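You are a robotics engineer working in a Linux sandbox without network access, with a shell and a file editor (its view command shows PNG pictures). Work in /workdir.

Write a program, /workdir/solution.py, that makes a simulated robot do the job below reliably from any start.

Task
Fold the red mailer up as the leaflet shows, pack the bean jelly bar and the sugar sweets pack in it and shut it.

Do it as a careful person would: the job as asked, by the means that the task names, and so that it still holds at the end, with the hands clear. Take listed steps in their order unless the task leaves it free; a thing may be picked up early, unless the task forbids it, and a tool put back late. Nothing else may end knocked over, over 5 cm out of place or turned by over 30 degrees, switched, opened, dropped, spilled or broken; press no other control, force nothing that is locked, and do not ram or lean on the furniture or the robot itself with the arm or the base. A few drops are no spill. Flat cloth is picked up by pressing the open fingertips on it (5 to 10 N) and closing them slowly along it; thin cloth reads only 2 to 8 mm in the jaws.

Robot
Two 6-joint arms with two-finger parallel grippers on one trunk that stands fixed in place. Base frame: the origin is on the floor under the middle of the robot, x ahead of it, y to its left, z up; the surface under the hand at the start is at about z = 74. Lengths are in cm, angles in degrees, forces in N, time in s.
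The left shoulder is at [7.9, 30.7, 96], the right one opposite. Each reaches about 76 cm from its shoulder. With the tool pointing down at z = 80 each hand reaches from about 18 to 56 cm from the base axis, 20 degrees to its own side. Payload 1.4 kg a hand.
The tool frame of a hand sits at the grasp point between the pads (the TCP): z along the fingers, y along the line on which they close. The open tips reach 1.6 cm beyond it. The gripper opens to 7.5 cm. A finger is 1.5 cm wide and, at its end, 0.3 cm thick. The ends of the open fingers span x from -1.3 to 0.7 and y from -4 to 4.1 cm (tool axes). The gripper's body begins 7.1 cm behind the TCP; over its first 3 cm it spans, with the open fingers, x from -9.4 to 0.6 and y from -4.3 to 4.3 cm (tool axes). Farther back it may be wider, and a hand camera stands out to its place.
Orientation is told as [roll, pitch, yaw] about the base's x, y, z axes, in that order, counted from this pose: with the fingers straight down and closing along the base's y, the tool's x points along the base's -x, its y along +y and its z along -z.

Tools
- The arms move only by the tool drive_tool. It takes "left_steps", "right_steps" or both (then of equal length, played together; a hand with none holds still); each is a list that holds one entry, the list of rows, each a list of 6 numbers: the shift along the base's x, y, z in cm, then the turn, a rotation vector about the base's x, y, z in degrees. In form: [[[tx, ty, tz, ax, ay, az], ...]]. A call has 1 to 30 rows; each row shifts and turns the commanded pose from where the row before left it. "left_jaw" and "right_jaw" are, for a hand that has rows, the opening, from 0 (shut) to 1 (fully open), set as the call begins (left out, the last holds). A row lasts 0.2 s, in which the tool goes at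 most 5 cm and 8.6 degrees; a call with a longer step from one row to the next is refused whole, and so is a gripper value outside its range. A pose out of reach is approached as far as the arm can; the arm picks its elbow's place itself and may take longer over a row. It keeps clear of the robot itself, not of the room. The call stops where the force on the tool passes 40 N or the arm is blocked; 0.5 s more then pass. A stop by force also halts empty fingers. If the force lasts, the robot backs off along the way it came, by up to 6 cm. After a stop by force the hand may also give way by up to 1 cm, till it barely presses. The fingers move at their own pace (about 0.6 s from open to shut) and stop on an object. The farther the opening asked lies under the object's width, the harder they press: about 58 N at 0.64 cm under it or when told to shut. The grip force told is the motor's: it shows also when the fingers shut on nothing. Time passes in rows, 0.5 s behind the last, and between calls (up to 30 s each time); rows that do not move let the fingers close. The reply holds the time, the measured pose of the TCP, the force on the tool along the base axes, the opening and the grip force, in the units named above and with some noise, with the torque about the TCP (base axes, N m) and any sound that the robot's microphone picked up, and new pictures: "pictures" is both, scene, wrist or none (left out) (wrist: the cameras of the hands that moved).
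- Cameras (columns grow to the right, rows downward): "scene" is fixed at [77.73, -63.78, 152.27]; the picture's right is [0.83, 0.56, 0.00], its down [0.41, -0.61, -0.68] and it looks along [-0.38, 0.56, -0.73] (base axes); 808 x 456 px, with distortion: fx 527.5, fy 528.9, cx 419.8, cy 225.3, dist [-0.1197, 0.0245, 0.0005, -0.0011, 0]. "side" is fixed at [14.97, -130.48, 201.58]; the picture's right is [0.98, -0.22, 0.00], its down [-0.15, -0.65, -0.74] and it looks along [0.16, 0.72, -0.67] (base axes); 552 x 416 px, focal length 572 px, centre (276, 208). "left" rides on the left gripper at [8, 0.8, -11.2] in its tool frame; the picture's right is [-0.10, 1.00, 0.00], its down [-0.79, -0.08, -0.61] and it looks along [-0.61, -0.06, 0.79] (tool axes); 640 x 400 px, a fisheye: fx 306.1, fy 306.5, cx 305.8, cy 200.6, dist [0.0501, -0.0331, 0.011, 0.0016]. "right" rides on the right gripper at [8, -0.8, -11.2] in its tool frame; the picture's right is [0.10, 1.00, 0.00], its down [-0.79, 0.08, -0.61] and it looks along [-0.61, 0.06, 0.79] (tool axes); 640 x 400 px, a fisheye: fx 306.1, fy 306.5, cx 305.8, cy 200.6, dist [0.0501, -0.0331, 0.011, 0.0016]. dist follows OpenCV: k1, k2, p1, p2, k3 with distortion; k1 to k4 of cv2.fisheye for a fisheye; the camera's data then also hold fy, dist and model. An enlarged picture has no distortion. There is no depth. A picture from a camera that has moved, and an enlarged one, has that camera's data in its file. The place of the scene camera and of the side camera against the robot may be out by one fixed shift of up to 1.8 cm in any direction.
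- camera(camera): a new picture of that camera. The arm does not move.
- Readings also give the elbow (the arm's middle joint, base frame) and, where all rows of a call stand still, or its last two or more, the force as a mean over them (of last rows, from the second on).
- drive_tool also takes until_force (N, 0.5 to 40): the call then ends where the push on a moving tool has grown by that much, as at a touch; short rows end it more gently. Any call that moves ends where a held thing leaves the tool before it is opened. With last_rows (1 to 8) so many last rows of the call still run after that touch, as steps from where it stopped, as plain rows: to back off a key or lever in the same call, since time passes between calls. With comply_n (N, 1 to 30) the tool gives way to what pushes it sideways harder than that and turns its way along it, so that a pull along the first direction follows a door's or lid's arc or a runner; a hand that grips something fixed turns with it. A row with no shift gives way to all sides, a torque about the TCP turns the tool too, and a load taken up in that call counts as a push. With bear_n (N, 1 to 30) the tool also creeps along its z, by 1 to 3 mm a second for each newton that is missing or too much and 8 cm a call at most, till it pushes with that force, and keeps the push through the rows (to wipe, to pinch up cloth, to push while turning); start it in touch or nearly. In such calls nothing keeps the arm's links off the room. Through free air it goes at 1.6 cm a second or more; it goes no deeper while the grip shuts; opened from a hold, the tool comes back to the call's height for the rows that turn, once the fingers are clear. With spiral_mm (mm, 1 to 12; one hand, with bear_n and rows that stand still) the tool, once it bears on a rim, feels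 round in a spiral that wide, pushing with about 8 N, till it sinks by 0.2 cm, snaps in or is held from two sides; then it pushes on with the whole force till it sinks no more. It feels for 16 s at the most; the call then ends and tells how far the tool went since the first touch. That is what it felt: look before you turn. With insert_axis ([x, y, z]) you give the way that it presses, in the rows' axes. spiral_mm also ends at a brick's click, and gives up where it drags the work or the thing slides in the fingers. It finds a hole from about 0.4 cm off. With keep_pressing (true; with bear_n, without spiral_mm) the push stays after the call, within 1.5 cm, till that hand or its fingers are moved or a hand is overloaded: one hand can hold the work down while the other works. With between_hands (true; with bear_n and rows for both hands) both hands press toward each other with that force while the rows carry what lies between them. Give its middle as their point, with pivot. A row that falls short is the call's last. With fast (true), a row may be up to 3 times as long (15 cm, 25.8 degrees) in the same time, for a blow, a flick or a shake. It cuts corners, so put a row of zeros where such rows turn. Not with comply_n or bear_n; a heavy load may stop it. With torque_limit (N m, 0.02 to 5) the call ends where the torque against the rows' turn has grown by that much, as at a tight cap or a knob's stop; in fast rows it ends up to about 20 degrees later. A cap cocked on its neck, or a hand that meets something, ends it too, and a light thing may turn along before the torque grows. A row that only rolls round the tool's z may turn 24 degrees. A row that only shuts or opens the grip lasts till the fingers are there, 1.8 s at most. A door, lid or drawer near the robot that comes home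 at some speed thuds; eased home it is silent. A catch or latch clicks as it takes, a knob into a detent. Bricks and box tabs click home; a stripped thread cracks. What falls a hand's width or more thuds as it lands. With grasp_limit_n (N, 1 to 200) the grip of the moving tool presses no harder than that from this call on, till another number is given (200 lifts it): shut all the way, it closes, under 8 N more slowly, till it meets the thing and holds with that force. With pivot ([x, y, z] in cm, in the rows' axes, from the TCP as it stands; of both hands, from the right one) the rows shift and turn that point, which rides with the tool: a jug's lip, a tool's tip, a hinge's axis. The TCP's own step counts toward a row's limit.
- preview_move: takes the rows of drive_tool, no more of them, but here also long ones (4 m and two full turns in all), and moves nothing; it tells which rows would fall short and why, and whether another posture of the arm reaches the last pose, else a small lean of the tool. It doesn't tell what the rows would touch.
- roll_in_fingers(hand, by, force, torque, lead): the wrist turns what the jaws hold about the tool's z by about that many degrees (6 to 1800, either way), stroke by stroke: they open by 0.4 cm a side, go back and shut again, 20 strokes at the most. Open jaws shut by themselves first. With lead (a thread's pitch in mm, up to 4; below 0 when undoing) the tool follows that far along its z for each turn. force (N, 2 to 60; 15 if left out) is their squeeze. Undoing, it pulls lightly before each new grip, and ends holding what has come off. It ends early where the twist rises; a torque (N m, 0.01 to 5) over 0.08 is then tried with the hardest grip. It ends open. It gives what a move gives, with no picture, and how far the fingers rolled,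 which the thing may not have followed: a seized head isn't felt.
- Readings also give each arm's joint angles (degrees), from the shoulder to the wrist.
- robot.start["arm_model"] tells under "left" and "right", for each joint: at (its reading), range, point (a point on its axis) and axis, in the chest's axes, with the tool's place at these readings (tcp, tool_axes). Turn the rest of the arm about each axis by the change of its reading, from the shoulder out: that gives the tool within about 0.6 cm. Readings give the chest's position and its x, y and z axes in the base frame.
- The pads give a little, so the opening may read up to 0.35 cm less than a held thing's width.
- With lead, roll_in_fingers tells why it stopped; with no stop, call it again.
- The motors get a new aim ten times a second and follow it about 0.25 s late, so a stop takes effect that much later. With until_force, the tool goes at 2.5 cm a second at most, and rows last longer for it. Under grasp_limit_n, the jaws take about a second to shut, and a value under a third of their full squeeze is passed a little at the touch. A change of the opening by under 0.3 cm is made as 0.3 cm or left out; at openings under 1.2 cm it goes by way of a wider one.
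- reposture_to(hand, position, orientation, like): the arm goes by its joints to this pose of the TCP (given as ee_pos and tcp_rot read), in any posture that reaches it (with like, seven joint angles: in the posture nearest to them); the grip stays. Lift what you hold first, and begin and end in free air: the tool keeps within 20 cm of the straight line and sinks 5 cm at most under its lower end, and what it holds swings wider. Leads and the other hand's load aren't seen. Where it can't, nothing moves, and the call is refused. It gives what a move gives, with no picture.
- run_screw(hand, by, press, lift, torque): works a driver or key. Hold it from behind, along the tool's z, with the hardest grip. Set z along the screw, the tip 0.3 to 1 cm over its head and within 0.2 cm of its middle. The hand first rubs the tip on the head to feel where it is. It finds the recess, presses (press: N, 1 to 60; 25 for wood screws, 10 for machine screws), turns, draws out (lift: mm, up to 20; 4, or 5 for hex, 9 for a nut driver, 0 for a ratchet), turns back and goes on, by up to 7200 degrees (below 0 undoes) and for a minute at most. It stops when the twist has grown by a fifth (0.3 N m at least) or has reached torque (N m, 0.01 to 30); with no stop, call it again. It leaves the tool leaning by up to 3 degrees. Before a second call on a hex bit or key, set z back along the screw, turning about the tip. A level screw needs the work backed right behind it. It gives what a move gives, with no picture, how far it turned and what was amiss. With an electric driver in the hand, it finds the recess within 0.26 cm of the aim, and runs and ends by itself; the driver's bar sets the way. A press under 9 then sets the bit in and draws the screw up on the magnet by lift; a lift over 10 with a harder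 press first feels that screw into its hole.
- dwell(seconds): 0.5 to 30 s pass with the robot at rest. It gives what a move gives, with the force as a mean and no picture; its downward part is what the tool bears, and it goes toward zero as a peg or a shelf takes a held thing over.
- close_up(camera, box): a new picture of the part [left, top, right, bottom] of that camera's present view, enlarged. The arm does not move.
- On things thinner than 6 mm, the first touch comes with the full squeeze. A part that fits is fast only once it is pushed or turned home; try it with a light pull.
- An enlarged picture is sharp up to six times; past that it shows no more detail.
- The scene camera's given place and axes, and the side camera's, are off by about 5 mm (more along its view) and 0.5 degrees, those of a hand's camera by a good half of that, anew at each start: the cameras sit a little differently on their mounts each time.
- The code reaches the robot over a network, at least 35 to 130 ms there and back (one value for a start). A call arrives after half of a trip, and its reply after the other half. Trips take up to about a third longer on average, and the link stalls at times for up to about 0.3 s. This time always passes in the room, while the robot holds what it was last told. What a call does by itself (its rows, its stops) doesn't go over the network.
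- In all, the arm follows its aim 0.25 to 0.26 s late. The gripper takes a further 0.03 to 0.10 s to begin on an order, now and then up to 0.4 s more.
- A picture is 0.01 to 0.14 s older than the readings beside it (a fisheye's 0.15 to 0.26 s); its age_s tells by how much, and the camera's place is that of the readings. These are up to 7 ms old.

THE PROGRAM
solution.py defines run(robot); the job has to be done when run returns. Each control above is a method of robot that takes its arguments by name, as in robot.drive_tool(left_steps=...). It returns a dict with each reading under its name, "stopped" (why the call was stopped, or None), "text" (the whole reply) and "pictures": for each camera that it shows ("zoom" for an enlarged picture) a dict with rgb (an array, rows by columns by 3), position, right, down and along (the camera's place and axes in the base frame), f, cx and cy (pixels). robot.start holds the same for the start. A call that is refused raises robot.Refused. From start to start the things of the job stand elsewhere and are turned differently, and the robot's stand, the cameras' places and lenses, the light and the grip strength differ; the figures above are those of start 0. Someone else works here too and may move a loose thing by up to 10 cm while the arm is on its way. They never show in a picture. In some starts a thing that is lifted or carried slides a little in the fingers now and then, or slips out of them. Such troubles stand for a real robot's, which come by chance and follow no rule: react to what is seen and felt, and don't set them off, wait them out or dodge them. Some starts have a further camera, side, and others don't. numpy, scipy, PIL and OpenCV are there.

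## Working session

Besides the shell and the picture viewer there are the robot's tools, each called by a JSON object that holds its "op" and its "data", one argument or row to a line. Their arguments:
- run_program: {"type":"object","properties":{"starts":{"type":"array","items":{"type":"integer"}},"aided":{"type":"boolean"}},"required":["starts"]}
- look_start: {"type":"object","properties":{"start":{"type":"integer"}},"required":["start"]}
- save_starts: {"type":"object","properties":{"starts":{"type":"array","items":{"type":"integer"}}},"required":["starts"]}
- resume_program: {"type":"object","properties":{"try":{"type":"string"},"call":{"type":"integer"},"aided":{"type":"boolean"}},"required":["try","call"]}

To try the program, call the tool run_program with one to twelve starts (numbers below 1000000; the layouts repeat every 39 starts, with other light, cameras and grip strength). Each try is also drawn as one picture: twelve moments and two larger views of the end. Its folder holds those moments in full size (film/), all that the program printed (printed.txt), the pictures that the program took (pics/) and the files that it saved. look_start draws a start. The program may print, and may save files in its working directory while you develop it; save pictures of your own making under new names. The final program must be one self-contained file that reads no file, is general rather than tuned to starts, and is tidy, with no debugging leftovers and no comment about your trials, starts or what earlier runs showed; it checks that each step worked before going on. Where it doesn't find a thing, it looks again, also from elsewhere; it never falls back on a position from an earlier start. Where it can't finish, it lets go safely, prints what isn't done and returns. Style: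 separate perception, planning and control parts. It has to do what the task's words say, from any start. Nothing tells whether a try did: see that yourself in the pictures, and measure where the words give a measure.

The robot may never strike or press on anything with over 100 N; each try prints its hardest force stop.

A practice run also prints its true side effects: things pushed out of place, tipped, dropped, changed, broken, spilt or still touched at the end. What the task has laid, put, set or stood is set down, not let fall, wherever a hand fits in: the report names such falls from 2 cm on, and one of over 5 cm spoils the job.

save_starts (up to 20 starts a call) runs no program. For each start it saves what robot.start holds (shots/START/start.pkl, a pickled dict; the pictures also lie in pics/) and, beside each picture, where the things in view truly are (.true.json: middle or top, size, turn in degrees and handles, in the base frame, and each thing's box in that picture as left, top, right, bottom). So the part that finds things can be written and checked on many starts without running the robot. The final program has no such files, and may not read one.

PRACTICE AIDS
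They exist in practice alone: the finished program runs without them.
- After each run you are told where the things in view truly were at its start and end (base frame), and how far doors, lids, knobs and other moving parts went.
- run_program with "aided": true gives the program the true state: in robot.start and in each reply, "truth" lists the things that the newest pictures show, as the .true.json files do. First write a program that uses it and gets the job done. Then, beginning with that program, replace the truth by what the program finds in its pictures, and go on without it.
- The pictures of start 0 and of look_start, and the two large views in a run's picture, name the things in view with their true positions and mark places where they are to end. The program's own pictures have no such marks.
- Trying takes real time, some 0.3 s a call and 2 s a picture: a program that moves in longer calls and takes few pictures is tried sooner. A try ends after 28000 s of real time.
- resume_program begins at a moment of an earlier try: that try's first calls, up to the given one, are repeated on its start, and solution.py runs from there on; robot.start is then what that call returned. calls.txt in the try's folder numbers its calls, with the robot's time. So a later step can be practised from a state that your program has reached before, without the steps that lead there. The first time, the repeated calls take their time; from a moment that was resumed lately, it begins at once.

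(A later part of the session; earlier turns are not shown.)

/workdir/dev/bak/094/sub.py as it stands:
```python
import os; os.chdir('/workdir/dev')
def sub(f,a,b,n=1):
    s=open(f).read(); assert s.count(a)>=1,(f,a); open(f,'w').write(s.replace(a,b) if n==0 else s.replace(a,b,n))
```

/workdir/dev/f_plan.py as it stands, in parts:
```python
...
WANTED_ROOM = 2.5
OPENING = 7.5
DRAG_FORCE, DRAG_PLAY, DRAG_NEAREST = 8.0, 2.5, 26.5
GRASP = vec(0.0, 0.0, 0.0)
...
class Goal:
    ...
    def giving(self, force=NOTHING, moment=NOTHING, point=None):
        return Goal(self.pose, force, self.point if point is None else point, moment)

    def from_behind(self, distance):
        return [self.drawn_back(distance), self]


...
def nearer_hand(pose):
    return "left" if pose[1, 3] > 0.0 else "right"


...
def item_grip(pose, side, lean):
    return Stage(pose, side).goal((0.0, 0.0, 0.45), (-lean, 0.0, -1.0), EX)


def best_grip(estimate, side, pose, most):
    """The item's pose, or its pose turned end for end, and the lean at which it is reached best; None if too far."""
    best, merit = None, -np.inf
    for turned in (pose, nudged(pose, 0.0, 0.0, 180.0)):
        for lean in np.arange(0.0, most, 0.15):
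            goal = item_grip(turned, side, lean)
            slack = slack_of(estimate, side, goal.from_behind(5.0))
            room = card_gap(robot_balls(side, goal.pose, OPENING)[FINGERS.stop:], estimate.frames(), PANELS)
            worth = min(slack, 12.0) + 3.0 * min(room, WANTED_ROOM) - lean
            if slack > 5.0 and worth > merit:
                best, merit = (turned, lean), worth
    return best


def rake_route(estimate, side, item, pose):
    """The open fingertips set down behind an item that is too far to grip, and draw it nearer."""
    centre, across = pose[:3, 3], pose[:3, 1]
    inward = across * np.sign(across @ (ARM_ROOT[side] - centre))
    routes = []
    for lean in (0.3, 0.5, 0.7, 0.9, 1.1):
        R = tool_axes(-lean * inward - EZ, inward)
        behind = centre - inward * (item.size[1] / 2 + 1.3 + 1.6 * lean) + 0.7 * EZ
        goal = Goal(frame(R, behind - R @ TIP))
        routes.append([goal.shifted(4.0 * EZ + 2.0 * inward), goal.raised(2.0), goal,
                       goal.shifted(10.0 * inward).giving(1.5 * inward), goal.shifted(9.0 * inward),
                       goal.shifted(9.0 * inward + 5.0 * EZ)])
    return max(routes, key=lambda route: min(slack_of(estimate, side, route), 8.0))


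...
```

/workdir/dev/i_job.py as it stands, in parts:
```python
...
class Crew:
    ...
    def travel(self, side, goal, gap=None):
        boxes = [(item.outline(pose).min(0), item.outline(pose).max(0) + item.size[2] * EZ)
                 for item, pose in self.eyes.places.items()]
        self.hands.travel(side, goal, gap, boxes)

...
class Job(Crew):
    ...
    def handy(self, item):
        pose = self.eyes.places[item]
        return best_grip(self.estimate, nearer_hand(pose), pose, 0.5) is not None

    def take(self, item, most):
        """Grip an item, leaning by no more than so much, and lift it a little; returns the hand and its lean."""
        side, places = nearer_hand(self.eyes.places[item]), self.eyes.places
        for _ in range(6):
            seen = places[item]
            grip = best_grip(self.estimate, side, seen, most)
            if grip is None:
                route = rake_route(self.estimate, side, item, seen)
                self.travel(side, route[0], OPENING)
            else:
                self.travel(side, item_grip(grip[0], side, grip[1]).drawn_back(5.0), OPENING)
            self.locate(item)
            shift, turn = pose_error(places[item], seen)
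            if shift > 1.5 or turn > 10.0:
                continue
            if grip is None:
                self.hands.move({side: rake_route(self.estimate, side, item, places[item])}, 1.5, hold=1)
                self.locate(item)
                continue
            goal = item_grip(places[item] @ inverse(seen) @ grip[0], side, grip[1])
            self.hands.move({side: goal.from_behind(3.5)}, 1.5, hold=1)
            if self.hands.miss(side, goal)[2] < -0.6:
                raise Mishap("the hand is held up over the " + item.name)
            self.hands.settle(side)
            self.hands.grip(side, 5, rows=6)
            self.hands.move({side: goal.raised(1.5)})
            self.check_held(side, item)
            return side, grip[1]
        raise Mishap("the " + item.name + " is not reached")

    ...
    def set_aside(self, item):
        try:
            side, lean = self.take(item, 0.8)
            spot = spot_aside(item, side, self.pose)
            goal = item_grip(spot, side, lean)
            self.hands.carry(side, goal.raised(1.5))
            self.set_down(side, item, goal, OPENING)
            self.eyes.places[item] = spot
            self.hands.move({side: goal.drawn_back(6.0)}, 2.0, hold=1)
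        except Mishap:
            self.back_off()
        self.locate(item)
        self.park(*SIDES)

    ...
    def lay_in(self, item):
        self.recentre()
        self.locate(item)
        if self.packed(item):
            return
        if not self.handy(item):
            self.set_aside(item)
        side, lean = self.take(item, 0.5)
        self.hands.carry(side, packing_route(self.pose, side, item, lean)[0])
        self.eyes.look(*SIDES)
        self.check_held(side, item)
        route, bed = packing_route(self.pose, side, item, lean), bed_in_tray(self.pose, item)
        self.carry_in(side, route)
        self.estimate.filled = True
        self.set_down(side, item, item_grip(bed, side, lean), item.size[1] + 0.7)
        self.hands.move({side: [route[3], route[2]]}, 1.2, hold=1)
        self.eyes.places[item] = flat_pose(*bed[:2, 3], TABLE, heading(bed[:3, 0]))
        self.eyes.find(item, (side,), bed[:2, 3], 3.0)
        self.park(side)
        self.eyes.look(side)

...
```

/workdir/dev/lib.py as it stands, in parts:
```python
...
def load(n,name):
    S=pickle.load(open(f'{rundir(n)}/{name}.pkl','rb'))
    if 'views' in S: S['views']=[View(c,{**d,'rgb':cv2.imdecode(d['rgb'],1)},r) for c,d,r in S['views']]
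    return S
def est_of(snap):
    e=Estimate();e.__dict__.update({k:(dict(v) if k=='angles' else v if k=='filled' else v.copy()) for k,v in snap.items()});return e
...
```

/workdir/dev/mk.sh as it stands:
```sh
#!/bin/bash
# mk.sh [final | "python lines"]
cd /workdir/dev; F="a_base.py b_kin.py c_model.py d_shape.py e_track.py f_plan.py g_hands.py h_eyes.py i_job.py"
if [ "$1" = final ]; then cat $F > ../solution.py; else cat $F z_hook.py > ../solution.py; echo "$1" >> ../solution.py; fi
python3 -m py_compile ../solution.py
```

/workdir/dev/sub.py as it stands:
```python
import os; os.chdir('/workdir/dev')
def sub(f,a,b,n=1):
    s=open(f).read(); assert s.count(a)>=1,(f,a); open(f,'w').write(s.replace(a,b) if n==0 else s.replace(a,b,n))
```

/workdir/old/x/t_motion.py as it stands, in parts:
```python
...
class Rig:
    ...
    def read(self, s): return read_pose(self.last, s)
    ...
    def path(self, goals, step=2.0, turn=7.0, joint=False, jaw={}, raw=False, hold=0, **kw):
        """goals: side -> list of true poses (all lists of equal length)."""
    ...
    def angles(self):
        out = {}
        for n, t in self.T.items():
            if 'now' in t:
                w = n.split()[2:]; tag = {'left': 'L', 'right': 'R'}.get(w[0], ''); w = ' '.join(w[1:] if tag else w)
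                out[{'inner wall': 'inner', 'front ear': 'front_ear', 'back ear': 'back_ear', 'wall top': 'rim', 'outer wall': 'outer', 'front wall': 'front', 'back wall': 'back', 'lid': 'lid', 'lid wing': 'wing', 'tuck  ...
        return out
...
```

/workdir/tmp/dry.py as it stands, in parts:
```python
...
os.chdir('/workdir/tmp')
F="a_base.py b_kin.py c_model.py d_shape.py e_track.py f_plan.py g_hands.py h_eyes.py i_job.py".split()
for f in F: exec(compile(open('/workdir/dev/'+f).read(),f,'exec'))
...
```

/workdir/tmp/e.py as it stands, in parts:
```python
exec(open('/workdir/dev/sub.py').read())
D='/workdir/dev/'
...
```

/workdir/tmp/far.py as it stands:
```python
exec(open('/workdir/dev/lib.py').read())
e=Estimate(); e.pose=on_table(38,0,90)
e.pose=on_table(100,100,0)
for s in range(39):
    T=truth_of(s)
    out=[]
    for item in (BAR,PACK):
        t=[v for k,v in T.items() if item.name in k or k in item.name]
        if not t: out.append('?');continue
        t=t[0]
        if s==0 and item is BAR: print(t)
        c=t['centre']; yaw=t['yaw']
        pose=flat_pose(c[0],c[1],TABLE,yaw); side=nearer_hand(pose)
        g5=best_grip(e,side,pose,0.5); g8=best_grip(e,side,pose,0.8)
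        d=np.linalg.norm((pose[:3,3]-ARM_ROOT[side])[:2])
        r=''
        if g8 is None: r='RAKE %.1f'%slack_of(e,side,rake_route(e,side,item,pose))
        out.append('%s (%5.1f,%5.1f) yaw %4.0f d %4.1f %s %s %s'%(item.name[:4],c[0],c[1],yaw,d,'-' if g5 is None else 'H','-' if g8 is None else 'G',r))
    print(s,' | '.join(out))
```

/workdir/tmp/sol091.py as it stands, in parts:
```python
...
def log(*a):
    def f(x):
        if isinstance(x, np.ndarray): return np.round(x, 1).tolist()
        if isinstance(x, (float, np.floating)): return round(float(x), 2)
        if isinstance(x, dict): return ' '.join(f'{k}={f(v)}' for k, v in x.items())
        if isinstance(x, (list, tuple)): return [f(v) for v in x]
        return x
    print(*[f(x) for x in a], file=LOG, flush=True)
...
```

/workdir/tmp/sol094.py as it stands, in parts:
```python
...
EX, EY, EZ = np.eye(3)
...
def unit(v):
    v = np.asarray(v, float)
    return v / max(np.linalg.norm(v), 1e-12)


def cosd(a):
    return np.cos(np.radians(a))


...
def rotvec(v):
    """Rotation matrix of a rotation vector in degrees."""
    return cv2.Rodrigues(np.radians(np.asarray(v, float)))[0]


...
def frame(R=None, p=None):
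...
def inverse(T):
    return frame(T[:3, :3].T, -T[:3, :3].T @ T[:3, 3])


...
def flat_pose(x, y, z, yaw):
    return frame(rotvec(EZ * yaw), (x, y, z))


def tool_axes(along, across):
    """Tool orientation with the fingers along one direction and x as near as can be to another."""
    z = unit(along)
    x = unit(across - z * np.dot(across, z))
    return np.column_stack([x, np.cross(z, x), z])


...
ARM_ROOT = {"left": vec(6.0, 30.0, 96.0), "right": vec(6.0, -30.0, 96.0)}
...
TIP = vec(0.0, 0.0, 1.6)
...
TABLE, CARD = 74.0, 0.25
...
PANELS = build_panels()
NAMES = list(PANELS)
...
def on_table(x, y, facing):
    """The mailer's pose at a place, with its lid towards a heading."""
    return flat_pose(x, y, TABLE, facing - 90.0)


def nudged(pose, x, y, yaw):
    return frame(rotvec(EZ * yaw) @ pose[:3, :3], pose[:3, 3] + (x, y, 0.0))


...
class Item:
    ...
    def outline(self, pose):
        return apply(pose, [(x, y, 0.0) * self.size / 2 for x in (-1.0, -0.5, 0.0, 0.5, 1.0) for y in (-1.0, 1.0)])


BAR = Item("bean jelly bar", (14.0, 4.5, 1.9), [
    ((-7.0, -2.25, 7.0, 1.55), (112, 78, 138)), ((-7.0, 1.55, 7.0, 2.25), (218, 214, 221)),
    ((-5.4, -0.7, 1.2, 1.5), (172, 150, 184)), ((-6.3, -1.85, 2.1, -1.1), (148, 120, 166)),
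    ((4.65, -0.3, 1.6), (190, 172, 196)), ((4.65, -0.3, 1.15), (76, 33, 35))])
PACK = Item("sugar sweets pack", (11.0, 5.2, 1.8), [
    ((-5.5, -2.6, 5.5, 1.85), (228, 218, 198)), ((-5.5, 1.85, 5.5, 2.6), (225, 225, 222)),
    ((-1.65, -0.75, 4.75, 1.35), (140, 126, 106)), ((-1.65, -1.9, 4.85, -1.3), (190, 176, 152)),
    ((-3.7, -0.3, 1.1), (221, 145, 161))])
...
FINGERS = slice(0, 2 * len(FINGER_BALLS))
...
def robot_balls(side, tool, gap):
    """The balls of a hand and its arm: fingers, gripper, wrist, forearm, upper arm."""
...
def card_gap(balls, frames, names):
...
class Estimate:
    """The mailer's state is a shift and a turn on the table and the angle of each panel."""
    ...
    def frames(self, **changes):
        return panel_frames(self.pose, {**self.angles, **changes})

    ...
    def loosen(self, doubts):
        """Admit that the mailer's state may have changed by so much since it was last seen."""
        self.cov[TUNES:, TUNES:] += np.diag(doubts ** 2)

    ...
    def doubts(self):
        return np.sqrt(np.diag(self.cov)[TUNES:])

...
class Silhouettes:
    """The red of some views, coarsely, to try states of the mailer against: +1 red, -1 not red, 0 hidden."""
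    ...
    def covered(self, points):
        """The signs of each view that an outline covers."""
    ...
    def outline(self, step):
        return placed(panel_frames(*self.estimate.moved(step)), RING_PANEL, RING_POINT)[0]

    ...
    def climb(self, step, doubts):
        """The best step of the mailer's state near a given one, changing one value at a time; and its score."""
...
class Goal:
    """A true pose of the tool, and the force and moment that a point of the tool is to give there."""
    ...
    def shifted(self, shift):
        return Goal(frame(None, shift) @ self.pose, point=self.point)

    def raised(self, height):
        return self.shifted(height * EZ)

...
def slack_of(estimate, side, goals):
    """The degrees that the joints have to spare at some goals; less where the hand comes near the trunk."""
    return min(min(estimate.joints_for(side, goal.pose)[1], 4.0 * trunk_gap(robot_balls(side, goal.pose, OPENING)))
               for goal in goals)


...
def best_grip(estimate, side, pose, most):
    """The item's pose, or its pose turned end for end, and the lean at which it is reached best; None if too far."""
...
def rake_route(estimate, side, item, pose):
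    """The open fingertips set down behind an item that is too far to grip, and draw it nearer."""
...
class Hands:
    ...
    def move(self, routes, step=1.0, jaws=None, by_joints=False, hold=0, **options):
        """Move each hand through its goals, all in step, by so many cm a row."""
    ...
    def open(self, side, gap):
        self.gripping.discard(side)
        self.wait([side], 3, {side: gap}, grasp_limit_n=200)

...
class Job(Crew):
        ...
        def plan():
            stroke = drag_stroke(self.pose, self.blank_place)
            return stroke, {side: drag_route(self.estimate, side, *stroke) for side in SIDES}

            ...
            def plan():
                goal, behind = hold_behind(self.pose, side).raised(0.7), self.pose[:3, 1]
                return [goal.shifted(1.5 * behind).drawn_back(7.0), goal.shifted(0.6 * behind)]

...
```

```bash
cd /workdir; cat > tmp/far3.py <<'EOF'
exec(open('/workdir/dev/lib.py').read())
e=Estimate(); e.pose=on_table(100,100,0)
def hook(side,item,pose,lean,cam,off):
    centre, across = pose[:3, 3], pose[:3, 1]
    home=unit((ARM_ROOT[side]-centre)*(1,1,0))
    inward = across * np.sign(across @ home)
    near=pose[:3,0]*np.sign(pose[:3,0]@home)
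    R=tool_axes(-lean*home-EZ,rotvec(EZ*cam)@home)
    behind=centre+off*near-inward*(item.size[1]/2+1.3)-1.3*lean*home+0.7*EZ
    goal=Goal(frame(R,behind-R@TIP))
    return [goal.shifted(4.0 * EZ + 2.0 * home), goal.raised(2.0), goal,goal.shifted(10*home)]
side='left'
for item in (BAR,PACK):
  print(item.name)
  for rel in range(0,180,15):
    row=[]
    for d in range(54,72,2):
        pose=flat_pose(6+d,30,TABLE,rel)
        c='G' if best_grip(e,side,pose,0.8) else '.'
        near=-np.sign(cosd(rel)+1e-6)
        o='O' if best_grip(e,side,pose@frame(None,EX*near*(item.size[0]/2-2)),0.8) else '.'
        r='R' if slack_of(e,side,rake_route(e,side,item,pose))>3 else '.'
        h=max(slack_of(e,side,hook(side,item,pose,l,cam,off)) for l in (0.7,1.0,1.3) for cam in (-100,100) for off in (0,3))
        row.append(c+o+r+'%3.0f'%h)
    print('%4d'%rel,' | '.join(row))
print(list(range(54,72,2)))
EOF
python3 tmp/far3.py
```

```text
bean jelly bar
   0 GO. 26 | GO. 26 | GO. 26 | GO. 25 | GO. 25 | GO. 25 | .O. 25 | .O. 25 | ... 23
  15 GOR 30 | GO. 29 | GO. 29 | GO. 28 | GO. 28 | .O. 28 | .O. 28 | .O. 25 | ... 19
  30 GOR 30 | GOR 29 | GOR 29 | GO. 29 | GO. 28 | .O. 28 | .O. 28 | ... 22 | ... 13
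  45 GOR 29 | GOR 29 | GOR 29 | GOR 28 | .O. 28 | ... 28 | ... 23 | ... 17 | ...  7
  60 GOR 29 | GOR 29 | .OR 28 | ..R 28 | ..R 28 | ... 28 | ... 21 | ... 11 | ...  1
  75 ..R 28 | ..R 28 | ..R 28 | ..R 28 | ..R 27 | ... 23 | ... 16 | ...  6 | ...-10
  90 ..R 28 | ..R 27 | ..R 27 | ..R 27 | ..R 27 | ... 21 | ... 11 | ...  2 | ...-10
 105 ..R 28 | ..R 28 | ..R 28 | ..R 28 | ..R 27 | ... 23 | ... 16 | ...  6 | ...-10
 120 GOR 29 | GOR 29 | .OR 28 | ..R 28 | ..R 28 | ... 28 | ... 21 | ... 11 | ...  1
 135 GOR 29 | GOR 29 | GOR 29 | GOR 28 | .O. 28 | ... 28 | ... 23 | ... 17 | ...  7
 150 GOR 30 | GOR 29 | GOR 29 | GO. 29 | GO. 28 | .O. 28 | .O. 28 | ... 22 | ... 13
 165 GOR 30 | GO. 29 | GO. 29 | GO. 28 | GO. 28 | .O. 28 | .O. 28 | .O. 25 | ... 19
sugar sweets pack
   0 GO. 26 | GO. 26 | GO. 26 | GO. 25 | GO. 25 | GO. 25 | .O. 25 | ... 25 | ... 23
  15 GOR 30 | GO. 29 | GO. 29 | GO. 29 | GO. 28 | .O. 28 | .O. 28 | ... 25 | ... 19
  30 GOR 30 | GOR 29 | GOR 29 | GO. 29 | GO. 29 | .O. 28 | ... 28 | ... 21 | ... 13
  45 GOR 30 | GOR 29 | GOR 29 | GOR 29 | .O. 28 | ... 28 | ... 22 | ... 16 | ...  6
  60 GOR 29 | GOR 29 | .OR 28 | ..R 28 | ... 28 | ... 26 | ... 20 | ... 10 | ... -0
  75 ..R 28 | ..R 28 | ..R 28 | ..R 28 | ..R 27 | ... 22 | ... 14 | ...  4 | ...-10
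  90 ..R 28 | ..R 27 | ..R 27 | ..R 27 | ..R 27 | ... 20 | ... 10 | ... -0 | ...-10
 105 ..R 28 | ..R 28 | ..R 28 | ..R 28 | ..R 27 | ... 22 | ... 14 | ...  4 | ...-10
 120 GOR 29 | GOR 29 | .OR 28 | ..R 28 | ... 28 | ... 26 | ... 20 | ... 10 | ... -0
 135 GOR 30 | GOR 29 | GOR 29 | GOR 29 | .O. 28 | ... 28 | ... 22 | ... 16 | ...  6
 150 GOR 30 | GOR 29 | GOR 29 | GO. 29 | GO. 29 | .O. 28 | ... 28 | ... 21 | ... 13
 165 GOR 30 | GO. 29 | GO. 29 | GO. 29 | GO. 28 | .O. 28 | .O. 28 | ... 25 | ... 19
[54, 56, 58, 60, 62, 64, 66, 68, 70]
```

```bash
cd /workdir/dev; cat > /tmp/ed.py <<'EOF'
exec(open('/workdir/dev/sub.py').read())
sub('f_plan.py','''def best_grip(estimate, side, pose, most):
    """The item's pose, or its pose turned end for end, and the lean at which it is reached best; None if too far."""
    best, merit = None, -np.inf
    for turned in (pose, nudged(pose, 0.0, 0.0, 180.0)):
        for lean in np.arange(0.0, most, 0.15):
            goal = item_grip(turned, side, lean)
            slack = slack_of(estimate, side, goal.from_behind(5.0))
            room = card_gap(robot_balls(side, goal.pose, OPENING)[FINGERS.stop:], estimate.frames(), PANELS)
            worth = min(slack, 12.0) + 3.0 * min(room, WANTED_ROOM) - lean
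            if slack > 5.0 and worth > merit:
                best, merit = (turned, lean), worth
    return best


def rake_route(estimate, side, item, pose):
    """The open fingertips set down behind an item that is too far to grip, and draw it nearer."""
    centre, across = pose[:3, 3], pose[:3, 1]
    inward = across * np.sign(across @ (ARM_ROOT[side] - centre))
    routes = []
    for lean in (0.3, 0.5, 0.7, 0.9, 1.1):
        R = tool_axes(-lean * inward - EZ, inward)
        behind = centre - inward * (item.size[1] / 2 + 1.3 + 1.6 * lean) + 0.7 * EZ
        goal = Goal(frame(R, behind - R @ TIP))
        routes.append([goal.shifted(4.0 * EZ + 2.0 * inward), goal.raised(2.0), goal,
                       goal.shifted(10.0 * inward).giving(1.5 * inward), goal.shifted(9.0 * inward),
                       goal.shifted(9.0 * inward + 5.0 * EZ)])
    return max(routes, key=lambda route: min(slack_of(estimate, side, route), 8.0))
''','''def best_grip(estimate, side, pose, leans):
    """The item's pose, or its pose turned end for end, and the lean at which it is reached best; None if too far."""
    best, merit = None, -np.inf
    for turned in (pose, nudged(pose, 0.0, 0.0, 180.0)):
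        for lean in leans:
            goal = item_grip(turned, side, lean)
            slack = slack_of(estimate, side, goal.from_behind(5.0))
            room = card_gap(robot_balls(side, goal.pose, OPENING)[FINGERS.stop:], estimate.frames(), PANELS)
            worth = min(slack, 12.0) + 3.0 * min(room, WANTED_ROOM) - abs(lean)
            if slack > 5.0 and worth > merit:
                best, merit = (turned, lean), worth
    return best


def near_end(side, item, pose):
    """A frame like the item's own, but near the end of it that lies towards a shoulder."""
    way = np.sign(pose[:3, 0] @ (ARM_ROOT[side] - pose[:3, 3]))
    return pose @ frame(None, way * (item.size[0] / 2 - 2.5) * EX)


def rake_route(estimate, side, item, pose):
    """The gap and the route of fingertips that draw a far item nearer. Shut and turned aside, they reach farther."""
    centre, across = pose[:3, 3], pose[:3, 1]
    inward = across * np.sign(across @ (ARM_ROOT[side] - centre))
    plans = []
    for gap, bearing in ((OPENING, 0.0), (0.0, 90.0), (0.0, -90.0)):
        for lean in (0.3, 0.5, 0.7, 0.9, 1.1, 1.3):
            R = tool_axes(-lean * inward - EZ, rotvec(EZ * bearing) @ inward)
            behind = centre - inward * (item.size[1] / 2 + 1.3 + 1.6 * lean) + 0.7 * EZ
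            goal = Goal(frame(R, behind - R @ TIP))
            plans.append((gap, [goal.shifted(5.5 * EZ + 2.0 * inward), goal.raised(2.0), goal,
                                goal.shifted(10.0 * inward).giving(1.5 * inward), goal.shifted(9.0 * inward),
                                goal.shifted(9.0 * inward + 5.0 * EZ)]))
    return max(plans, key=lambda plan: min(slack_of(estimate, side, plan[1]), 8.0))
''')
sub('f_plan.py','''DRAG_FORCE, DRAG_PLAY''','''PACKING_LEANS, ALL_LEANS = np.arange(0.0, 0.5, 0.15), np.arange(-0.45, 0.8, 0.15)
DRAG_FORCE, DRAG_PLAY''')
EOF
python3 /tmp/ed.py; cd ..; cat > tmp/far3.py <<'EOF'
exec(open('/workdir/dev/lib.py').read())
e=Estimate(); e.pose=on_table(100,100,0)
side='left'
for item in (BAR,):
  print(item.name)
  for rel in range(0,180,15):
    row=[]
    for d in range(56,72,2):
        pose=flat_pose(6+d,30,TABLE,rel)
        c='G' if best_grip(e,side,pose,ALL_LEANS) else '.'
        o='O' if best_grip(e,side,near_end(side,item,pose),ALL_LEANS) else '.'
        gap,route=rake_route(e,side,item,pose)
        z=route[0].pose[:3,2]
        row.append(c+o+('R' if gap else 'h')+'%3.0f %.1f'%(slack_of(e,side,route),np.hypot(z[0],z[1])/-z[2]))
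    print('%4d'%rel,' | '.join(row))
print(list(range(56,72,2)))
EOF
python3 tmp/far3.py
```

```text
bean jelly bar
   0 GOR-18 0.0 | GOR-28 0.0 | GOR-38 0.0 | GOR-47 0.0 | GOR-57 0.0 | .OR-67 0.0 | .OR-77 0.0 | ..R-87 0.0
  15 GOR-10 0.7 | GOR-15 1.1 | GOR-24 1.1 | GOR-34 1.3 | .OR-43 1.3 | .OR-52 1.3 | .Oh-56 0.3 | ..h-58 0.5
  30 GOR  9 0.9 | GOR  8 1.3 | GOR-10 1.1 | GOR-12 1.3 | .OR-22 1.3 | .OR-31 1.3 | ..h-37 1.3 | ..h-37 1.3
  45 GOR  9 0.7 | GOR  9 0.9 | GOR 11 1.3 | .OR  1 1.3 | ..R-10 1.3 | ..h-15 1.3 | ..h-14 1.3 | ..h-14 1.3
  60 GOR 14 0.7 | GOR 15 0.9 | ..R 14 1.1 | ..R 10 1.3 | ..h  3 1.3 | ..h  4 1.3 | ..h  2 1.3 | ..h-10 1.3
  75 ..R 17 0.7 | ..R 19 0.9 | ..R  9 0.9 | ..R  9 1.1 | ..h  9 1.3 | ..h 12 1.3 | ..h  2 1.3 | ..h-10 1.3
  90 ..R 18 0.7 | ..R 21 0.9 | ..R 11 0.9 | ..R 10 1.1 | ..h 13 1.1 | ..h  8 1.3 | ..h-10 1.1 | ..h-12 1.3
 105 ..R 17 0.7 | ..R 19 0.9 | ..R  9 0.9 | ..R  9 1.1 | ..h 11 0.9 | ..h 12 1.3 | ..h  2 1.3 | ..h-10 1.3
 120 GOR 14 0.7 | GOR 15 0.9 | ..R 14 1.1 | ..R 10 1.3 | ..h  3 1.3 | ..h  4 1.3 | ..h  2 1.3 | ..h-10 1.3
 135 GOR  9 0.7 | GOR  9 0.9 | GOR 11 1.3 | .OR  1 1.3 | ..R-10 1.3 | ..h-15 1.3 | ..h-14 1.3 | ..h-14 1.3
 150 GOR  9 0.9 | GOR  8 1.3 | GOR-10 1.1 | GOR-12 1.3 | .OR-22 1.3 | .OR-31 1.3 | ..h-37 1.3 | ..h-37 1.3
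 165 GOR-10 0.7 | GOR-15 1.1 | GOR-24 1.1 | GOR-34 1.3 | .OR-43 1.3 | .OR-52 1.3 | .Oh-56 0.3 | ..h-58 0.5
[56, 58, 60, 62, 64, 66, 68, 70]
```

```bash
cd /workdir/dev; cat > /tmp/ed.py <<'EOF'
exec(open('/workdir/dev/sub.py').read())
sub('f_plan.py','''    inward = across * np.sign(across @ (ARM_ROOT[side] - centre))
    plans = []
    for gap, bearing in ((OPENING, 0.0), (0.0, 90.0), (0.0, -90.0)):
        for lean in (0.3, 0.5, 0.7, 0.9, 1.1, 1.3):
            R = tool_axes(-lean * inward - EZ, rotvec(EZ * bearing) @ inward)
            behind = centre - inward * (item.size[1] / 2 + 1.3 + 1.6 * lean) + 0.7 * EZ
''','''    home = unit((ARM_ROOT[side] - centre) * (1.0, 1.0, 0.0))
    inward = across * np.sign(across @ home)
    plans = []
    for gap, towards, bearing in ((OPENING, inward, 0.0), (0.0, home, 90.0), (0.0, home, -90.0)):
        for lean in (0.3, 0.5, 0.7, 0.9, 1.1, 1.3):
            R = tool_axes(-lean * towards - EZ, rotvec(EZ * bearing) @ towards)
            behind = centre - (item.size[1] / 2 + 1.3) * inward - 1.6 * lean * towards + 0.7 * EZ
''')
sub('i_job.py','''        return best_grip(self.estimate, nearer_hand(pose), pose, 0.5) is not None

    def take(self, item, most):
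        """Grip an item, leaning by no more than so much, and lift it a little; returns the hand and its lean."""
        side, places = nearer_hand(self.eyes.places[item]), self.eyes.places
        for _ in range(6):
            seen = places[item]
            grip = best_grip(self.estimate, side, seen, most)
            if grip is None:
                route = rake_route(self.estimate, side, item, seen)
                self.travel(side, route[0], OPENING)
            else:
''','''        return best_grip(self.estimate, nearer_hand(pose), pose, PACKING_LEANS) is not None

    def take(self, item, to_pack):
        """Grip an item and lift it a little, after raking it nearer if need be; returns the hand and its lean."""
        side, places = nearer_hand(self.eyes.places[item]), self.eyes.places
        for _ in range(6):
            seen = places[item]
            grip = best_grip(self.estimate, side, seen, PACKING_LEANS if to_pack else ALL_LEANS)
            if grip is None and to_pack:
                break
            grip = grip or best_grip(self.estimate, side, near_end(side, item, seen), ALL_LEANS)
            if grip is None:
                gap, route = rake_route(self.estimate, side, item, seen)
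                self.travel(side, route[0], gap)
            else:
''')
sub('i_job.py','''                self.hands.move({side: rake_route(self.estimate, side, item, places[item])}, 1.5, hold=1)
''','''                moved = places[item] @ inverse(seen)
                self.hands.move({side: [Goal(moved @ goal.pose, goal.force) for goal in route]}, 1.5, hold=1)
''')
sub('i_job.py','self.take(item, 0.8)','self.take(item, False)')
sub('i_job.py','self.take(item, 0.5)','self.take(item, True)')
EOF
python3 /tmp/ed.py; cd ..; python3 tmp/far3.py; sed -i 's/best_grip(e,side,pose,0.5)/best_grip(e,side,pose,PACKING_LEANS)/; s/best_grip(e,side,pose,0.8)/best_grip(e,side,pose,ALL_LEANS)/; s/r=.RAKE.*/r=("END" if best_grip(e,side,near_end(side,item,pose),ALL_LEANS) else "RAKE %.1f %.1f"%(rake_route(e,side,item,pose)[0],slack_of(e,side,rake_route(e,side,item,pose)[1])))/' tmp/far.py; python3 tmp/far.py | grep -e ' - '
```

```text
bean jelly bar
   0 GOh 16 0.3 | GOh 26 0.5 | GOh 16 0.5 | GOh 22 0.7 | GOh 12 0.7 | .Oh 14 0.9 | .Oh 11 1.1 | ..h  5 1.3
  15 GOh 15 0.3 | GOh 25 0.5 | GOh 15 0.5 | GOh 20 0.7 | .Oh 10 0.7 | .Oh 10 0.9 | .Oh 11 1.3 | ..h  2 1.3
  30 GOR  9 0.9 | GOR  8 1.3 | GOh 10 0.5 | GOh 15 0.7 | .Oh 16 0.9 | .Oh 13 1.1 | ..h  7 1.3 | ..h-10 1.1
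  45 GOR  9 0.7 | GOR  9 0.9 | GOR 11 1.3 | .Oh 12 0.7 | ..h 12 0.9 | ..h  9 1.1 | ..h  3 1.3 | ..h-10 1.3
  60 GOR 14 0.7 | GOR 15 0.9 | ..R 14 1.1 | ..R 10 1.3 | ..h  9 0.9 | ..h 10 1.3 | ..h  1 1.3 | ..h-10 1.3
  75 ..R 17 0.7 | ..R 19 0.9 | ..R  9 0.9 | ..R  9 1.1 | ..h 14 1.1 | ..h  8 1.3 | ..h -8 1.3 | ..h-11 1.3
  90 ..R 18 0.7 | ..R 21 0.9 | ..R 11 0.9 | ..R 10 1.1 | ..h 13 1.1 | ..h  8 1.3 | ..h-10 1.1 | ..h-12 1.3
 105 ..R 17 0.7 | ..R 19 0.9 | ..R  9 0.9 | ..R  9 1.1 | ..h 13 1.1 | ..h  8 1.3 | ..h -8 1.3 | ..h-11 1.3
 120 GOR 14 0.7 | GOR 15 0.9 | ..R 14 1.1 | ..R 10 1.3 | ..h 15 1.1 | ..h  9 1.3 | ..h  1 1.3 | ..h-10 1.3
 135 GOR  9 0.7 | GOR  9 0.9 | GOR 11 1.3 | .Oh 10 0.7 | ..h 10 0.9 | ..h 11 1.3 | ..h  3 1.3 | ..h-10 1.3
 150 GOR  9 0.9 | GOR  8 1.3 | GOh 23 0.7 | GOh 13 0.7 | .Oh 13 0.9 | .Oh 10 1.1 | ..h  7 1.3 | ..h-10 1.1
 165 GOh 12 0.3 | GOh 22 0.5 | GOh 12 0.5 | GOh 17 0.7 | .Oh 17 0.9 | .Oh 14 1.1 | .Oh  9 1.3 | ..h  2 1.3
[56, 58, 60, 62, 64, 66, 68, 70]
5 bean ( 62.0, 37.3) yaw  104 d 56.5 - - RAKE 7.5 15.2 | suga ( 58.8,-39.5) yaw  -85 d 53.6 - G 
16 bean ( 65.7, 22.2) yaw  -22 d 60.2 - G  | suga ( 45.2,-31.6) yaw -176 d 39.2 H G 
20 bean ( 56.3, 29.6) yaw  -80 d 50.3 H G  | suga ( 61.9,-43.7) yaw -116 d 57.6 - - RAKE 7.5 20.3
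23 bean ( 46.5, 39.4) yaw -156 d 41.6 H G  | suga ( 25.3,-37.3) yaw  164 d 20.6 - G 
25 bean ( 47.8, 47.2) yaw   -2 d 45.2 H G  | suga ( 60.5, -8.0) yaw -169 d 58.8 - G 
26 bean ( 67.7, 27.8) yaw   81 d 61.7 - - RAKE 7.5 11.0 | suga ( 60.8,-32.5) yaw -103 d 54.9 - - RAKE 7.5 21.3
34 bean ( 71.5, 28.5) yaw  -64 d 65.5 - - RAKE 0.0 11.1 | suga ( 62.5,-21.6) yaw -139 d 57.1 H G 
38 bean ( 61.3, 26.7) yaw   78 d 55.4 - - RAKE 7.5 20.5 | suga ( 47.4,-25.4) yaw -170 d 41.7 H G 
```

```bash
cd /workdir; sed -n 1,186p dev/z_hook.py | cut -c1-220; cat tmp/show.py
```

```text
# dev-only hooks
import pickle, os, sys, time, traceback
LOG = open('log.txt', 'a')
OPT = dict(override=True, resume=None, until=None, keep=True)
def log(*a):
    def f(x):
        if isinstance(x, np.ndarray): return np.round(x, 1).tolist()
        if isinstance(x, (float, np.floating)): return round(float(x), 2)
        if isinstance(x, dict): return ' '.join(f'{k}={f(v)}' for k, v in x.items())
        if isinstance(x, (list, tuple)): return [f(v) for v in x]
        return x
    print(*[f(x) for x in a], file=LOG, flush=True)
TRUE_NAMES = {'inner wall': 'inner', 'front ear': 'front_ear', 'back ear': 'back_ear', 'wall top': 'rim', 'outer wall': 'outer', 'front wall': 'front', 'back wall': 'back', 'lid': 'lid', 'lid wing': 'wing', 'tuck flap': 
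def short(n):
    w = n.split()[2:]; tag = {'left': 'L', 'right': 'R'}.get(w[0], '')
    return TRUE_NAMES[' '.join(w[1:] if tag else w)] + tag
def caller(depth=2, n=3):
    f = sys._getframe(depth); w = []
    while f:
        if f.f_code.co_name not in ('<lambda>', 'persist', 'call', 'send', 'move', 'wrapped', 'hooked_look', '<dictcomp>', '<listcomp>') and isinstance(f.f_locals.get('self'), Crew): w.append(f'{f.f_code.co_name}:{f.f_li
        f = f.f_back
    return '<'.join(w[:n])
class Spy:
    def __init__(self, robot):
        self.r = robot; self.start = robot.start; self.Refused = robot.Refused; self.n = 0; self.T = {}; self.fresh = {}; self.last = robot.start; self.note(robot.start); self.calls = open('where.txt', 'a')
    def note(self, r):
        for t in r.get('truth', []) or []:
            if r.get('pictures') or t['name'] not in self.T: self.T[t['name']] = t; self.fresh[t['name']] = self.n
    def __getattr__(self, name):
        def call(**kw):
            r = getattr(self.r, name)(**kw); self.n += 1; self.note(r)
            if 'left_ee_pos' in r: self.last = r
            L = self.last; m = [s for s in SIDES if s + '_steps' in kw]
            print(self.n, round(L['t'], 1), name, kw.get('camera', ''), caller(), *[f"{s[0]}{len(kw[s + '_steps'][0])} p{np.round(L[s + '_ee_pos'], 1).tolist()} F{np.round(L[s + '_ft_force']).astype(int).tolist()} g{L[s 
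            for line in r.get('text', '').split('\n'):
                if line.strip() and not line.startswith(('t:', 'left_', 'right_', 'chest', 'truth', 'stops so far')) and name not in ('camera', 'close_up', 'preview_move') and 'joints allow' not in line: log(f'  [{self.n
            return r
        return call
    def since(self, n): return {k: t for k, t in self.T.items() if self.fresh[k] > n}
PIVOT_Y = {'back_ear': 9.86, 'front_ear': -9.86, 'wing': 19.35}
def true_state(T, est):
    """true pose (or None), angles seen, and the floor's roll, in the estimate's terms"""
    raw = {short(n): t['now'] for n, t in T.items() if 'now' in t and n.startswith('red mailer')}
    A = {**est.angles, 'back': est.angles['back'] + est.angles['floor'], **raw, 'floor': 0.0}
    F = panel_frames(np.eye(4), A); P, Q = [], []
    for n, t in T.items():
        if 'now' in t and n.startswith('red mailer'):
            p = PANELS[short(n)]
            if all(k in raw or k == 'floor' for k in lineage(p.name)[:-1]) and (p.parent in (None, 'floor') or len(raw) < 8):
                c = p.point + EY * PIVOT_Y.get(p.name[:-1], 0)
                for d in (-5, 5): P.append(apply(F[p.name], c + d * p.axis)); Q.append(vec(*t['pivot']) + d * vec(*t['axis']))
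    if len(P) < 4: return None, {k: v for k, v in raw.items() if k != 'back'}, 0.0
    P, Q = np.array(P), np.array(Q); R = Rotation.align_vectors(Q - Q.mean(0), P - P.mean(0))[0].as_matrix()
    M = frame(R, Q.mean(0) - R @ P.mean(0)); yaw = heading(R[:, 0]); L = rotvec(-EZ * yaw) @ R
    raw['floor'] = float(np.degrees(np.arctan2(-L[2, 1], L[1, 1])))
    if 'back' in raw: raw['back'] -= raw['floor']
    crease = apply(M, PANELS['back'].point); o = crease - rotvec(EZ * yaw) @ PANELS['back'].point
    return flat_pose(o[0], o[1], TABLE, yaw), raw, (float(np.degrees(np.arcsin(R[2, 0]))), o[2] - TABLE)
def where(P): return np.array([P[0, 3], P[1, 3], wrap(heading(P[:3, 0]) + 90)])
_View = View.__init__
def _view_init(self, camera, data, reply):
    _View(self, camera, data, reply); self.raw = (camera, data, reply)
View.__init__ = _view_init
def packed_view(v):
    c, d, r = v.raw
    return c, {**d, 'rgb': cv2.imencode('.png', np.ascontiguousarray(d['rgb']), [cv2.IMWRITE_PNG_COMPRESSION, 1])[1]}, {a: b for a, b in r.items() if a not in ('pictures', 'text', 'truth')}
def snapshot(est): return dict(tune=est.tune.copy(), pose=est.pose.copy(), angles=dict(est.angles), cov=est.cov.copy(), filled=est.filled)
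STAT = {}
_fit, _misfit = Estimate.fit, Silhouettes.misfit
def _hfit(self, *a, **k):
    STAT['match'] = r = _fit(self, *a, **k); return r
def _hmis(self):
    STAT['mis'] = r = _misfit(self); return r
Estimate.fit, Silhouettes.misfit = _hfit, _hmis
def hook_eyes(name):
    inner = getattr(Eyes, name)
    def hooked_look(self, *a, **k):
        R, est = self.robot, self.estimate
        if OPT['resume']: return
        if getattr(self, 'inside', 0):
            log('    (lost)', STAT); return inner(self, *a, **k)
        n0, prior, t0 = R.n, snapshot(est), time.process_time(); self.got = []; self.inside = 1; STAT.clear()
        try: return inner(self, *a, **k)
        finally:
            self.inside = 0; cpu = time.process_time() - t0; T = R.since(n0)
            P, A, roll = true_state(T, est); told = self.__dict__.setdefault('told', {})
            if OPT['keep']: pickle.dump(dict(kind=name, args=a, kw=k, prior=prior, post=snapshot(est), locked=set(self.locked), views=[packed_view(v) for v in self.got], truth=T, at=caller(1)), open(f'L{R.n:04d}.pkl', 'w
            off = where(est.pose) - where(P) if P is not None else np.zeros(3); off[2] = wrap(off[2])
            shown = {}
            for key, v in est.angles.items():
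                if key in A and abs(v - A[key]) > 3.0: shown[key] = f'{v:.0f}(T{A[key]:.0f})'; told[key] = v
                elif abs(v - told.get(key, 0)) > 3.0: shown[key] = f'{v:.0f}' + '?' * (key not in A and bool(T)); told[key] = v
            bad = np.linalg.norm(off[:2]) > 2.0 or abs(off[2]) > 5 or any(abs(est.angles[key] - v) > 14 for key, v in A.items())
            if name != 'tune' or bad or a[0] == 'right' and getattr(self, 'tn', 0) % 6 == 0:
                log(f"[{R.n}] {R.last['t']:.0f}s {caller(1, 2)}", where(est.pose), 'off', off if P is not None else '-', shown, f"m{STAT.get('match', 0):.2f}/{STAT.get('mis', 0):.2f} {cpu:.0f}s", *(['roll', roll] if P is
            if name == 'tune' and a[0] == 'right': self.tn = getattr(self, 'tn', 0) + 1
            if bad and OPT['override'] and name != 'tune':
                est.tune, est.cov = prior['tune'], prior['cov']; est.expect(2.0, **A)
                if P is not None: est.expect_at(P, .6, 1.5)
    setattr(Eyes, name, hooked_look)
for _n in ('look', 'search', 'tune'): hook_eyes(_n)
for _n in ('view', 'enlarged'):
    def _wrap(inner):
        def wrapped(self, *a, **k):
            v = inner(self, *a, **k); self.__dict__.setdefault('got', []).append(v); del self.got[:-8]; return v
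        return wrapped
    setattr(Eyes, _n, _wrap(getattr(Eyes, _n)))
_find_item = find_item
def find_item(item, estimate, view, centre, reach, level=TABLE):
    likeness, pose = _find_item(item, estimate, view, centre, reach); t = SPY.T.get(item.name)
    if OPT['keep']: pickle.dump(dict(item=item.name, prior=snapshot(estimate), views=[packed_view(view)], centre=centre, reach=reach, level=level, truth=t), open(f'I{SPY.n:04d}.pkl', 'wb'))
    log(f'  [{SPY.n}] {item.name[:4]} {view.camera} {likeness:.2f}', np.array([*pose[:2, 3], heading(pose[:3, 0])]), *(['true', t['centre'], t['yaw'], t['tilt'], 'old' * (SPY.fresh[item.name] < SPY.n)] if t else []))
    return likeness, pose
_mishap = Mishap.__init__
def _hmishap(self, *a):
    _mishap(self, *a); log(f'  [{SPY.n}] MISHAP', *a, caller(1))
Mishap.__init__ = _hmishap
def save_job(job, tag):
    H, E = job.hands, job.eyes
    pickle.dump(dict(est=snapshot(job.estimate), hands={k: v for k, v in H.__dict__.items() if k not in ('robot', 'estimate', 'reply')}, n=SPY.n, T=SPY.T, fresh=SPY.fresh, last={a: b for a, b in H.reply.items() if a not 
                     fixed={c: {**p.__dict__, 'rgb': None} for c, p in E.fixed.items()}, places={i.name: p for i, p in E.places.items()}, locked=E.locked, eyes={k: v for k, v in E.__dict__.items() if k not in ('robot', '
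                     job={k: v for k, v in job.__dict__.items() if k not in ('estimate', 'hands', 'eyes', 'holding')}, holding=job.holding and (job.holding[0], job.holding[1].__name__), tag=tag), open(f'S{SPY.n:04d}.pkl'
def load_job(job, path):
    S = pickle.load(open(path, 'rb')); job.estimate.__dict__.update(S['est']); job.hands.__dict__.update(S['hands']); job.hands.reply = SPY.last = S['last']
    SPY.n, SPY.T, SPY.fresh = S['n'], S['T'], S['fresh']; job.__dict__.update(S['job']); job.eyes.__dict__.update(S['eyes'])
    job.holding = S['holding'] and (S['holding'][0], globals()[S['holding'][1]])
    job.eyes.fixed = {}
    for c, d in S['fixed'].items(): p = Picture.__new__(Picture); p.__dict__.update(d); job.eyes.fixed[c] = p
    job.eyes.places = {i: S['places'][i.name] for i in (BAR, PACK) if i.name in S['places']}
_persist = Crew.persist
class Enough(BaseException): pass
def _hpersist(self, what, act, done, *a, **k):
    if OPT['resume']:
        if not what.startswith(OPT['resume'][1]): return
        load_job(self, OPT['resume'][0]); OPT['resume'] = None; RESUMED.append(1)
    if OPT['until'] and what.startswith(OPT['until']): save_job(self, what); log(f'== [{SPY.n}] until', what); raise Enough
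    def logged(count):
        save_job(self, what); log(f'== [{SPY.n}] {what} #{count}'); act(count)
    return _persist(self, what, logged, done, *a, **k)
Crew.persist = _hpersist
RESUMED = []
for _n in ('survey', 'locate', 'free_hands', 'park', 'line_up'):
    def _skip(inner):
        def wrapped(self, *a, **k):
            if not OPT['resume']: return inner(self, *a, **k)
        return wrapped
    setattr(Job, _n, _skip(getattr(Job, _n)))
_run = run
def run(robot):
    global SPY
    SPY = Spy(robot); t0 = time.time()
    if OPT['resume']: SPY.start = {**robot.start, 'pictures': robot.start.get('pictures') or {}}
    try: _run(SPY)
    except Enough: pass
    except Exception: log(traceback.format_exc()); print('CRASH')
    log('END', SPY.n, 'calls', SPY.last['t'], 's; real', round(time.time() - t0), 'cpu', round(time.process_time()))
def peek(job, tag, side=None, goal=None, cams=('scene', 'side', 'right', 'left'), box=None):
    n0 = SPY.n
    for c in cams:
        if c in job.eyes.fixed: job.eyes.enlarged(c)
        elif c in SIDES: job.eyes.view(c)
    P, A, roll = true_state(SPY.since(n0), job.estimate); told = job.__dict__.setdefault('peeked', {})
    ch = {k: round(v) for k, v in A.items() if abs(v - told.get(k, 0)) > 1.5}; told.update({k: A[k] for k in ch}); M = job.pose[:3, :3]
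    if P is not None:
        for n in ('bean jelly bar', 'sugar sweets pack'):
            t = SPY.since(n0).get(n)
            if t and np.linalg.norm(vec(*t['centre'])[:2] - P[:2, 3]) < 9: ch[n[:4]] = [*np.round(apply(inverse(P), t['centre']), 1).tolist(), round((t['yaw'] - heading(P[:3, 0]) + 90) % 180 - 90), t['tilt']]
    log(f'[{SPY.n}] {tag}', where(P) if P is not None else '-', roll, ch, *(['miss', job.hands.miss(side, goal) @ M, 'F', vec(*SPY.last[side + '_ft_force']) @ M, 'plan', goal.force @ M] if side else []))
OPT['peek'] = (); OPT['cams'] = ('scene', 'side')
_move = Hands.move
def _hmove(self, routes, *a, **k):
    _move(self, routes, *a, **k); f = sys._getframe(1)
    while f and not isinstance(f.f_locals.get('self'), Crew): f = f.f_back
    if f and f.f_code.co_name in OPT['peek']:
        side = list(routes)[-1]; r = routes[side]; goal = r[-1] if isinstance(r, list) else r; job = f.f_locals['self']
        tip = apply(inverse(job.pose) @ self.pose(side), goal.point)
        peek(job, f'{f.f_code.co_name}:{f.f_lineno} g{self.gap(side)} at{np.round(tip, 1).tolist()}', side, goal, [side if c == 'own' else c for c in OPT['cams']])
Hands.move = _hmove
_way = Hands.way
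def _hway(self, side, state, goal, by_joints):
    slack = self.estimate.joints_for(side, goal.pose)[1]
    if slack < 0: log(f'  [{SPY.n}] ! slack {slack:.0f}', side, caller(1))
    return _way(self, side, state, goal, by_joints)
Hands.way = _hway
import sys
exec(open('/workdir/dev/lib.py').read())
# show.py run L1,L2 views width
ims=[]
for n in sys.argv[2].split(','):
    S=load(sys.argv[1],'L%04d'%int(n));e=est_of(S['post'])
    for k in eval(sys.argv[3]): ims.append(draw(S['views'][k],e,1.0,wire=len(sys.argv)>6))
sheet(ims,int(sys.argv[4]),int(sys.argv[5]))
```

```bash
cd /workdir; dev/mk.sh "OPT['override']=False; OPT['until']='bend the back crease'"; cat > tmp/rival.py <<'EOF'
exec(open('/workdir/dev/lib.py').read())
TN={'front ear':'front_ear','back ear':'back_ear','outer wall':'outer','lid wing':'wing','lid':'lid','tuck flap':'tuck'}
for run in sys.argv[1:]:
    d='/workdir/runs/'+run
    n='%d.%s'%(int(run[:3]),run.split('start')[1])
    for line in open(d+'/log.txt'):
        m=re.match(r'\[(\d+)\] \d+s (fold|lift_side):\d+<(\w+)',line)
        if not m or not os.path.exists(d+'/L%04d.pkl'%int(m[1])): continue
        S=load(n,'L%04d'%int(m[1]))
        if not S['kw']: continue
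        e=est_of(S['prior']); rival=S['kw']
        loose=[name not in S['locked'] for name in NAMES]&(e.doubts()[3:]<2.0)
        e.loosen(np.r_[0.6,0.6,2.0,1.5*loose])
        change=np.r_[0,0,0,[rival.get(k,a)-a for k,a in e.angles.items()]]
        sil=Silhouettes(e,S['views'])
        a,b=sil.climb(0*change,e.doubts()),sil.climb(change,e.doubts())
        per=[int(x.sum()-y.sum()) for x,y in zip(sil.covered(sil.outline(a[0])),sil.covered(sil.outline(b[0])))]
        k=list(rival)[0]; tr=None
        for nm,t in S['truth'].items():
            w=nm.split()[2:]
            if 'now' in t and w:
                tag={'left':'L','right':'R'}.get(w[0],''); base=TN.get(' '.join(w[1:] if tag else w))
                if base and base+tag==k: tr=t['now']
        print(run,m[1],k,'exp %.0f riv %.0f true %s'%(e.angles[k],rival[k],tr),'diff %.0f'%(a[1]-b[1]),per,flush=True)
EOF
(timeout 500 python3 tmp/rival.py 095_start1044 091_start14 091_start15 091_start16 091_start17 091_start18 091_start19 091_start20 091_start21 091_start22 091_start23 > tmp/rival.txt 2>&1 &) ; sleep 1
```

```text
(no output)
```

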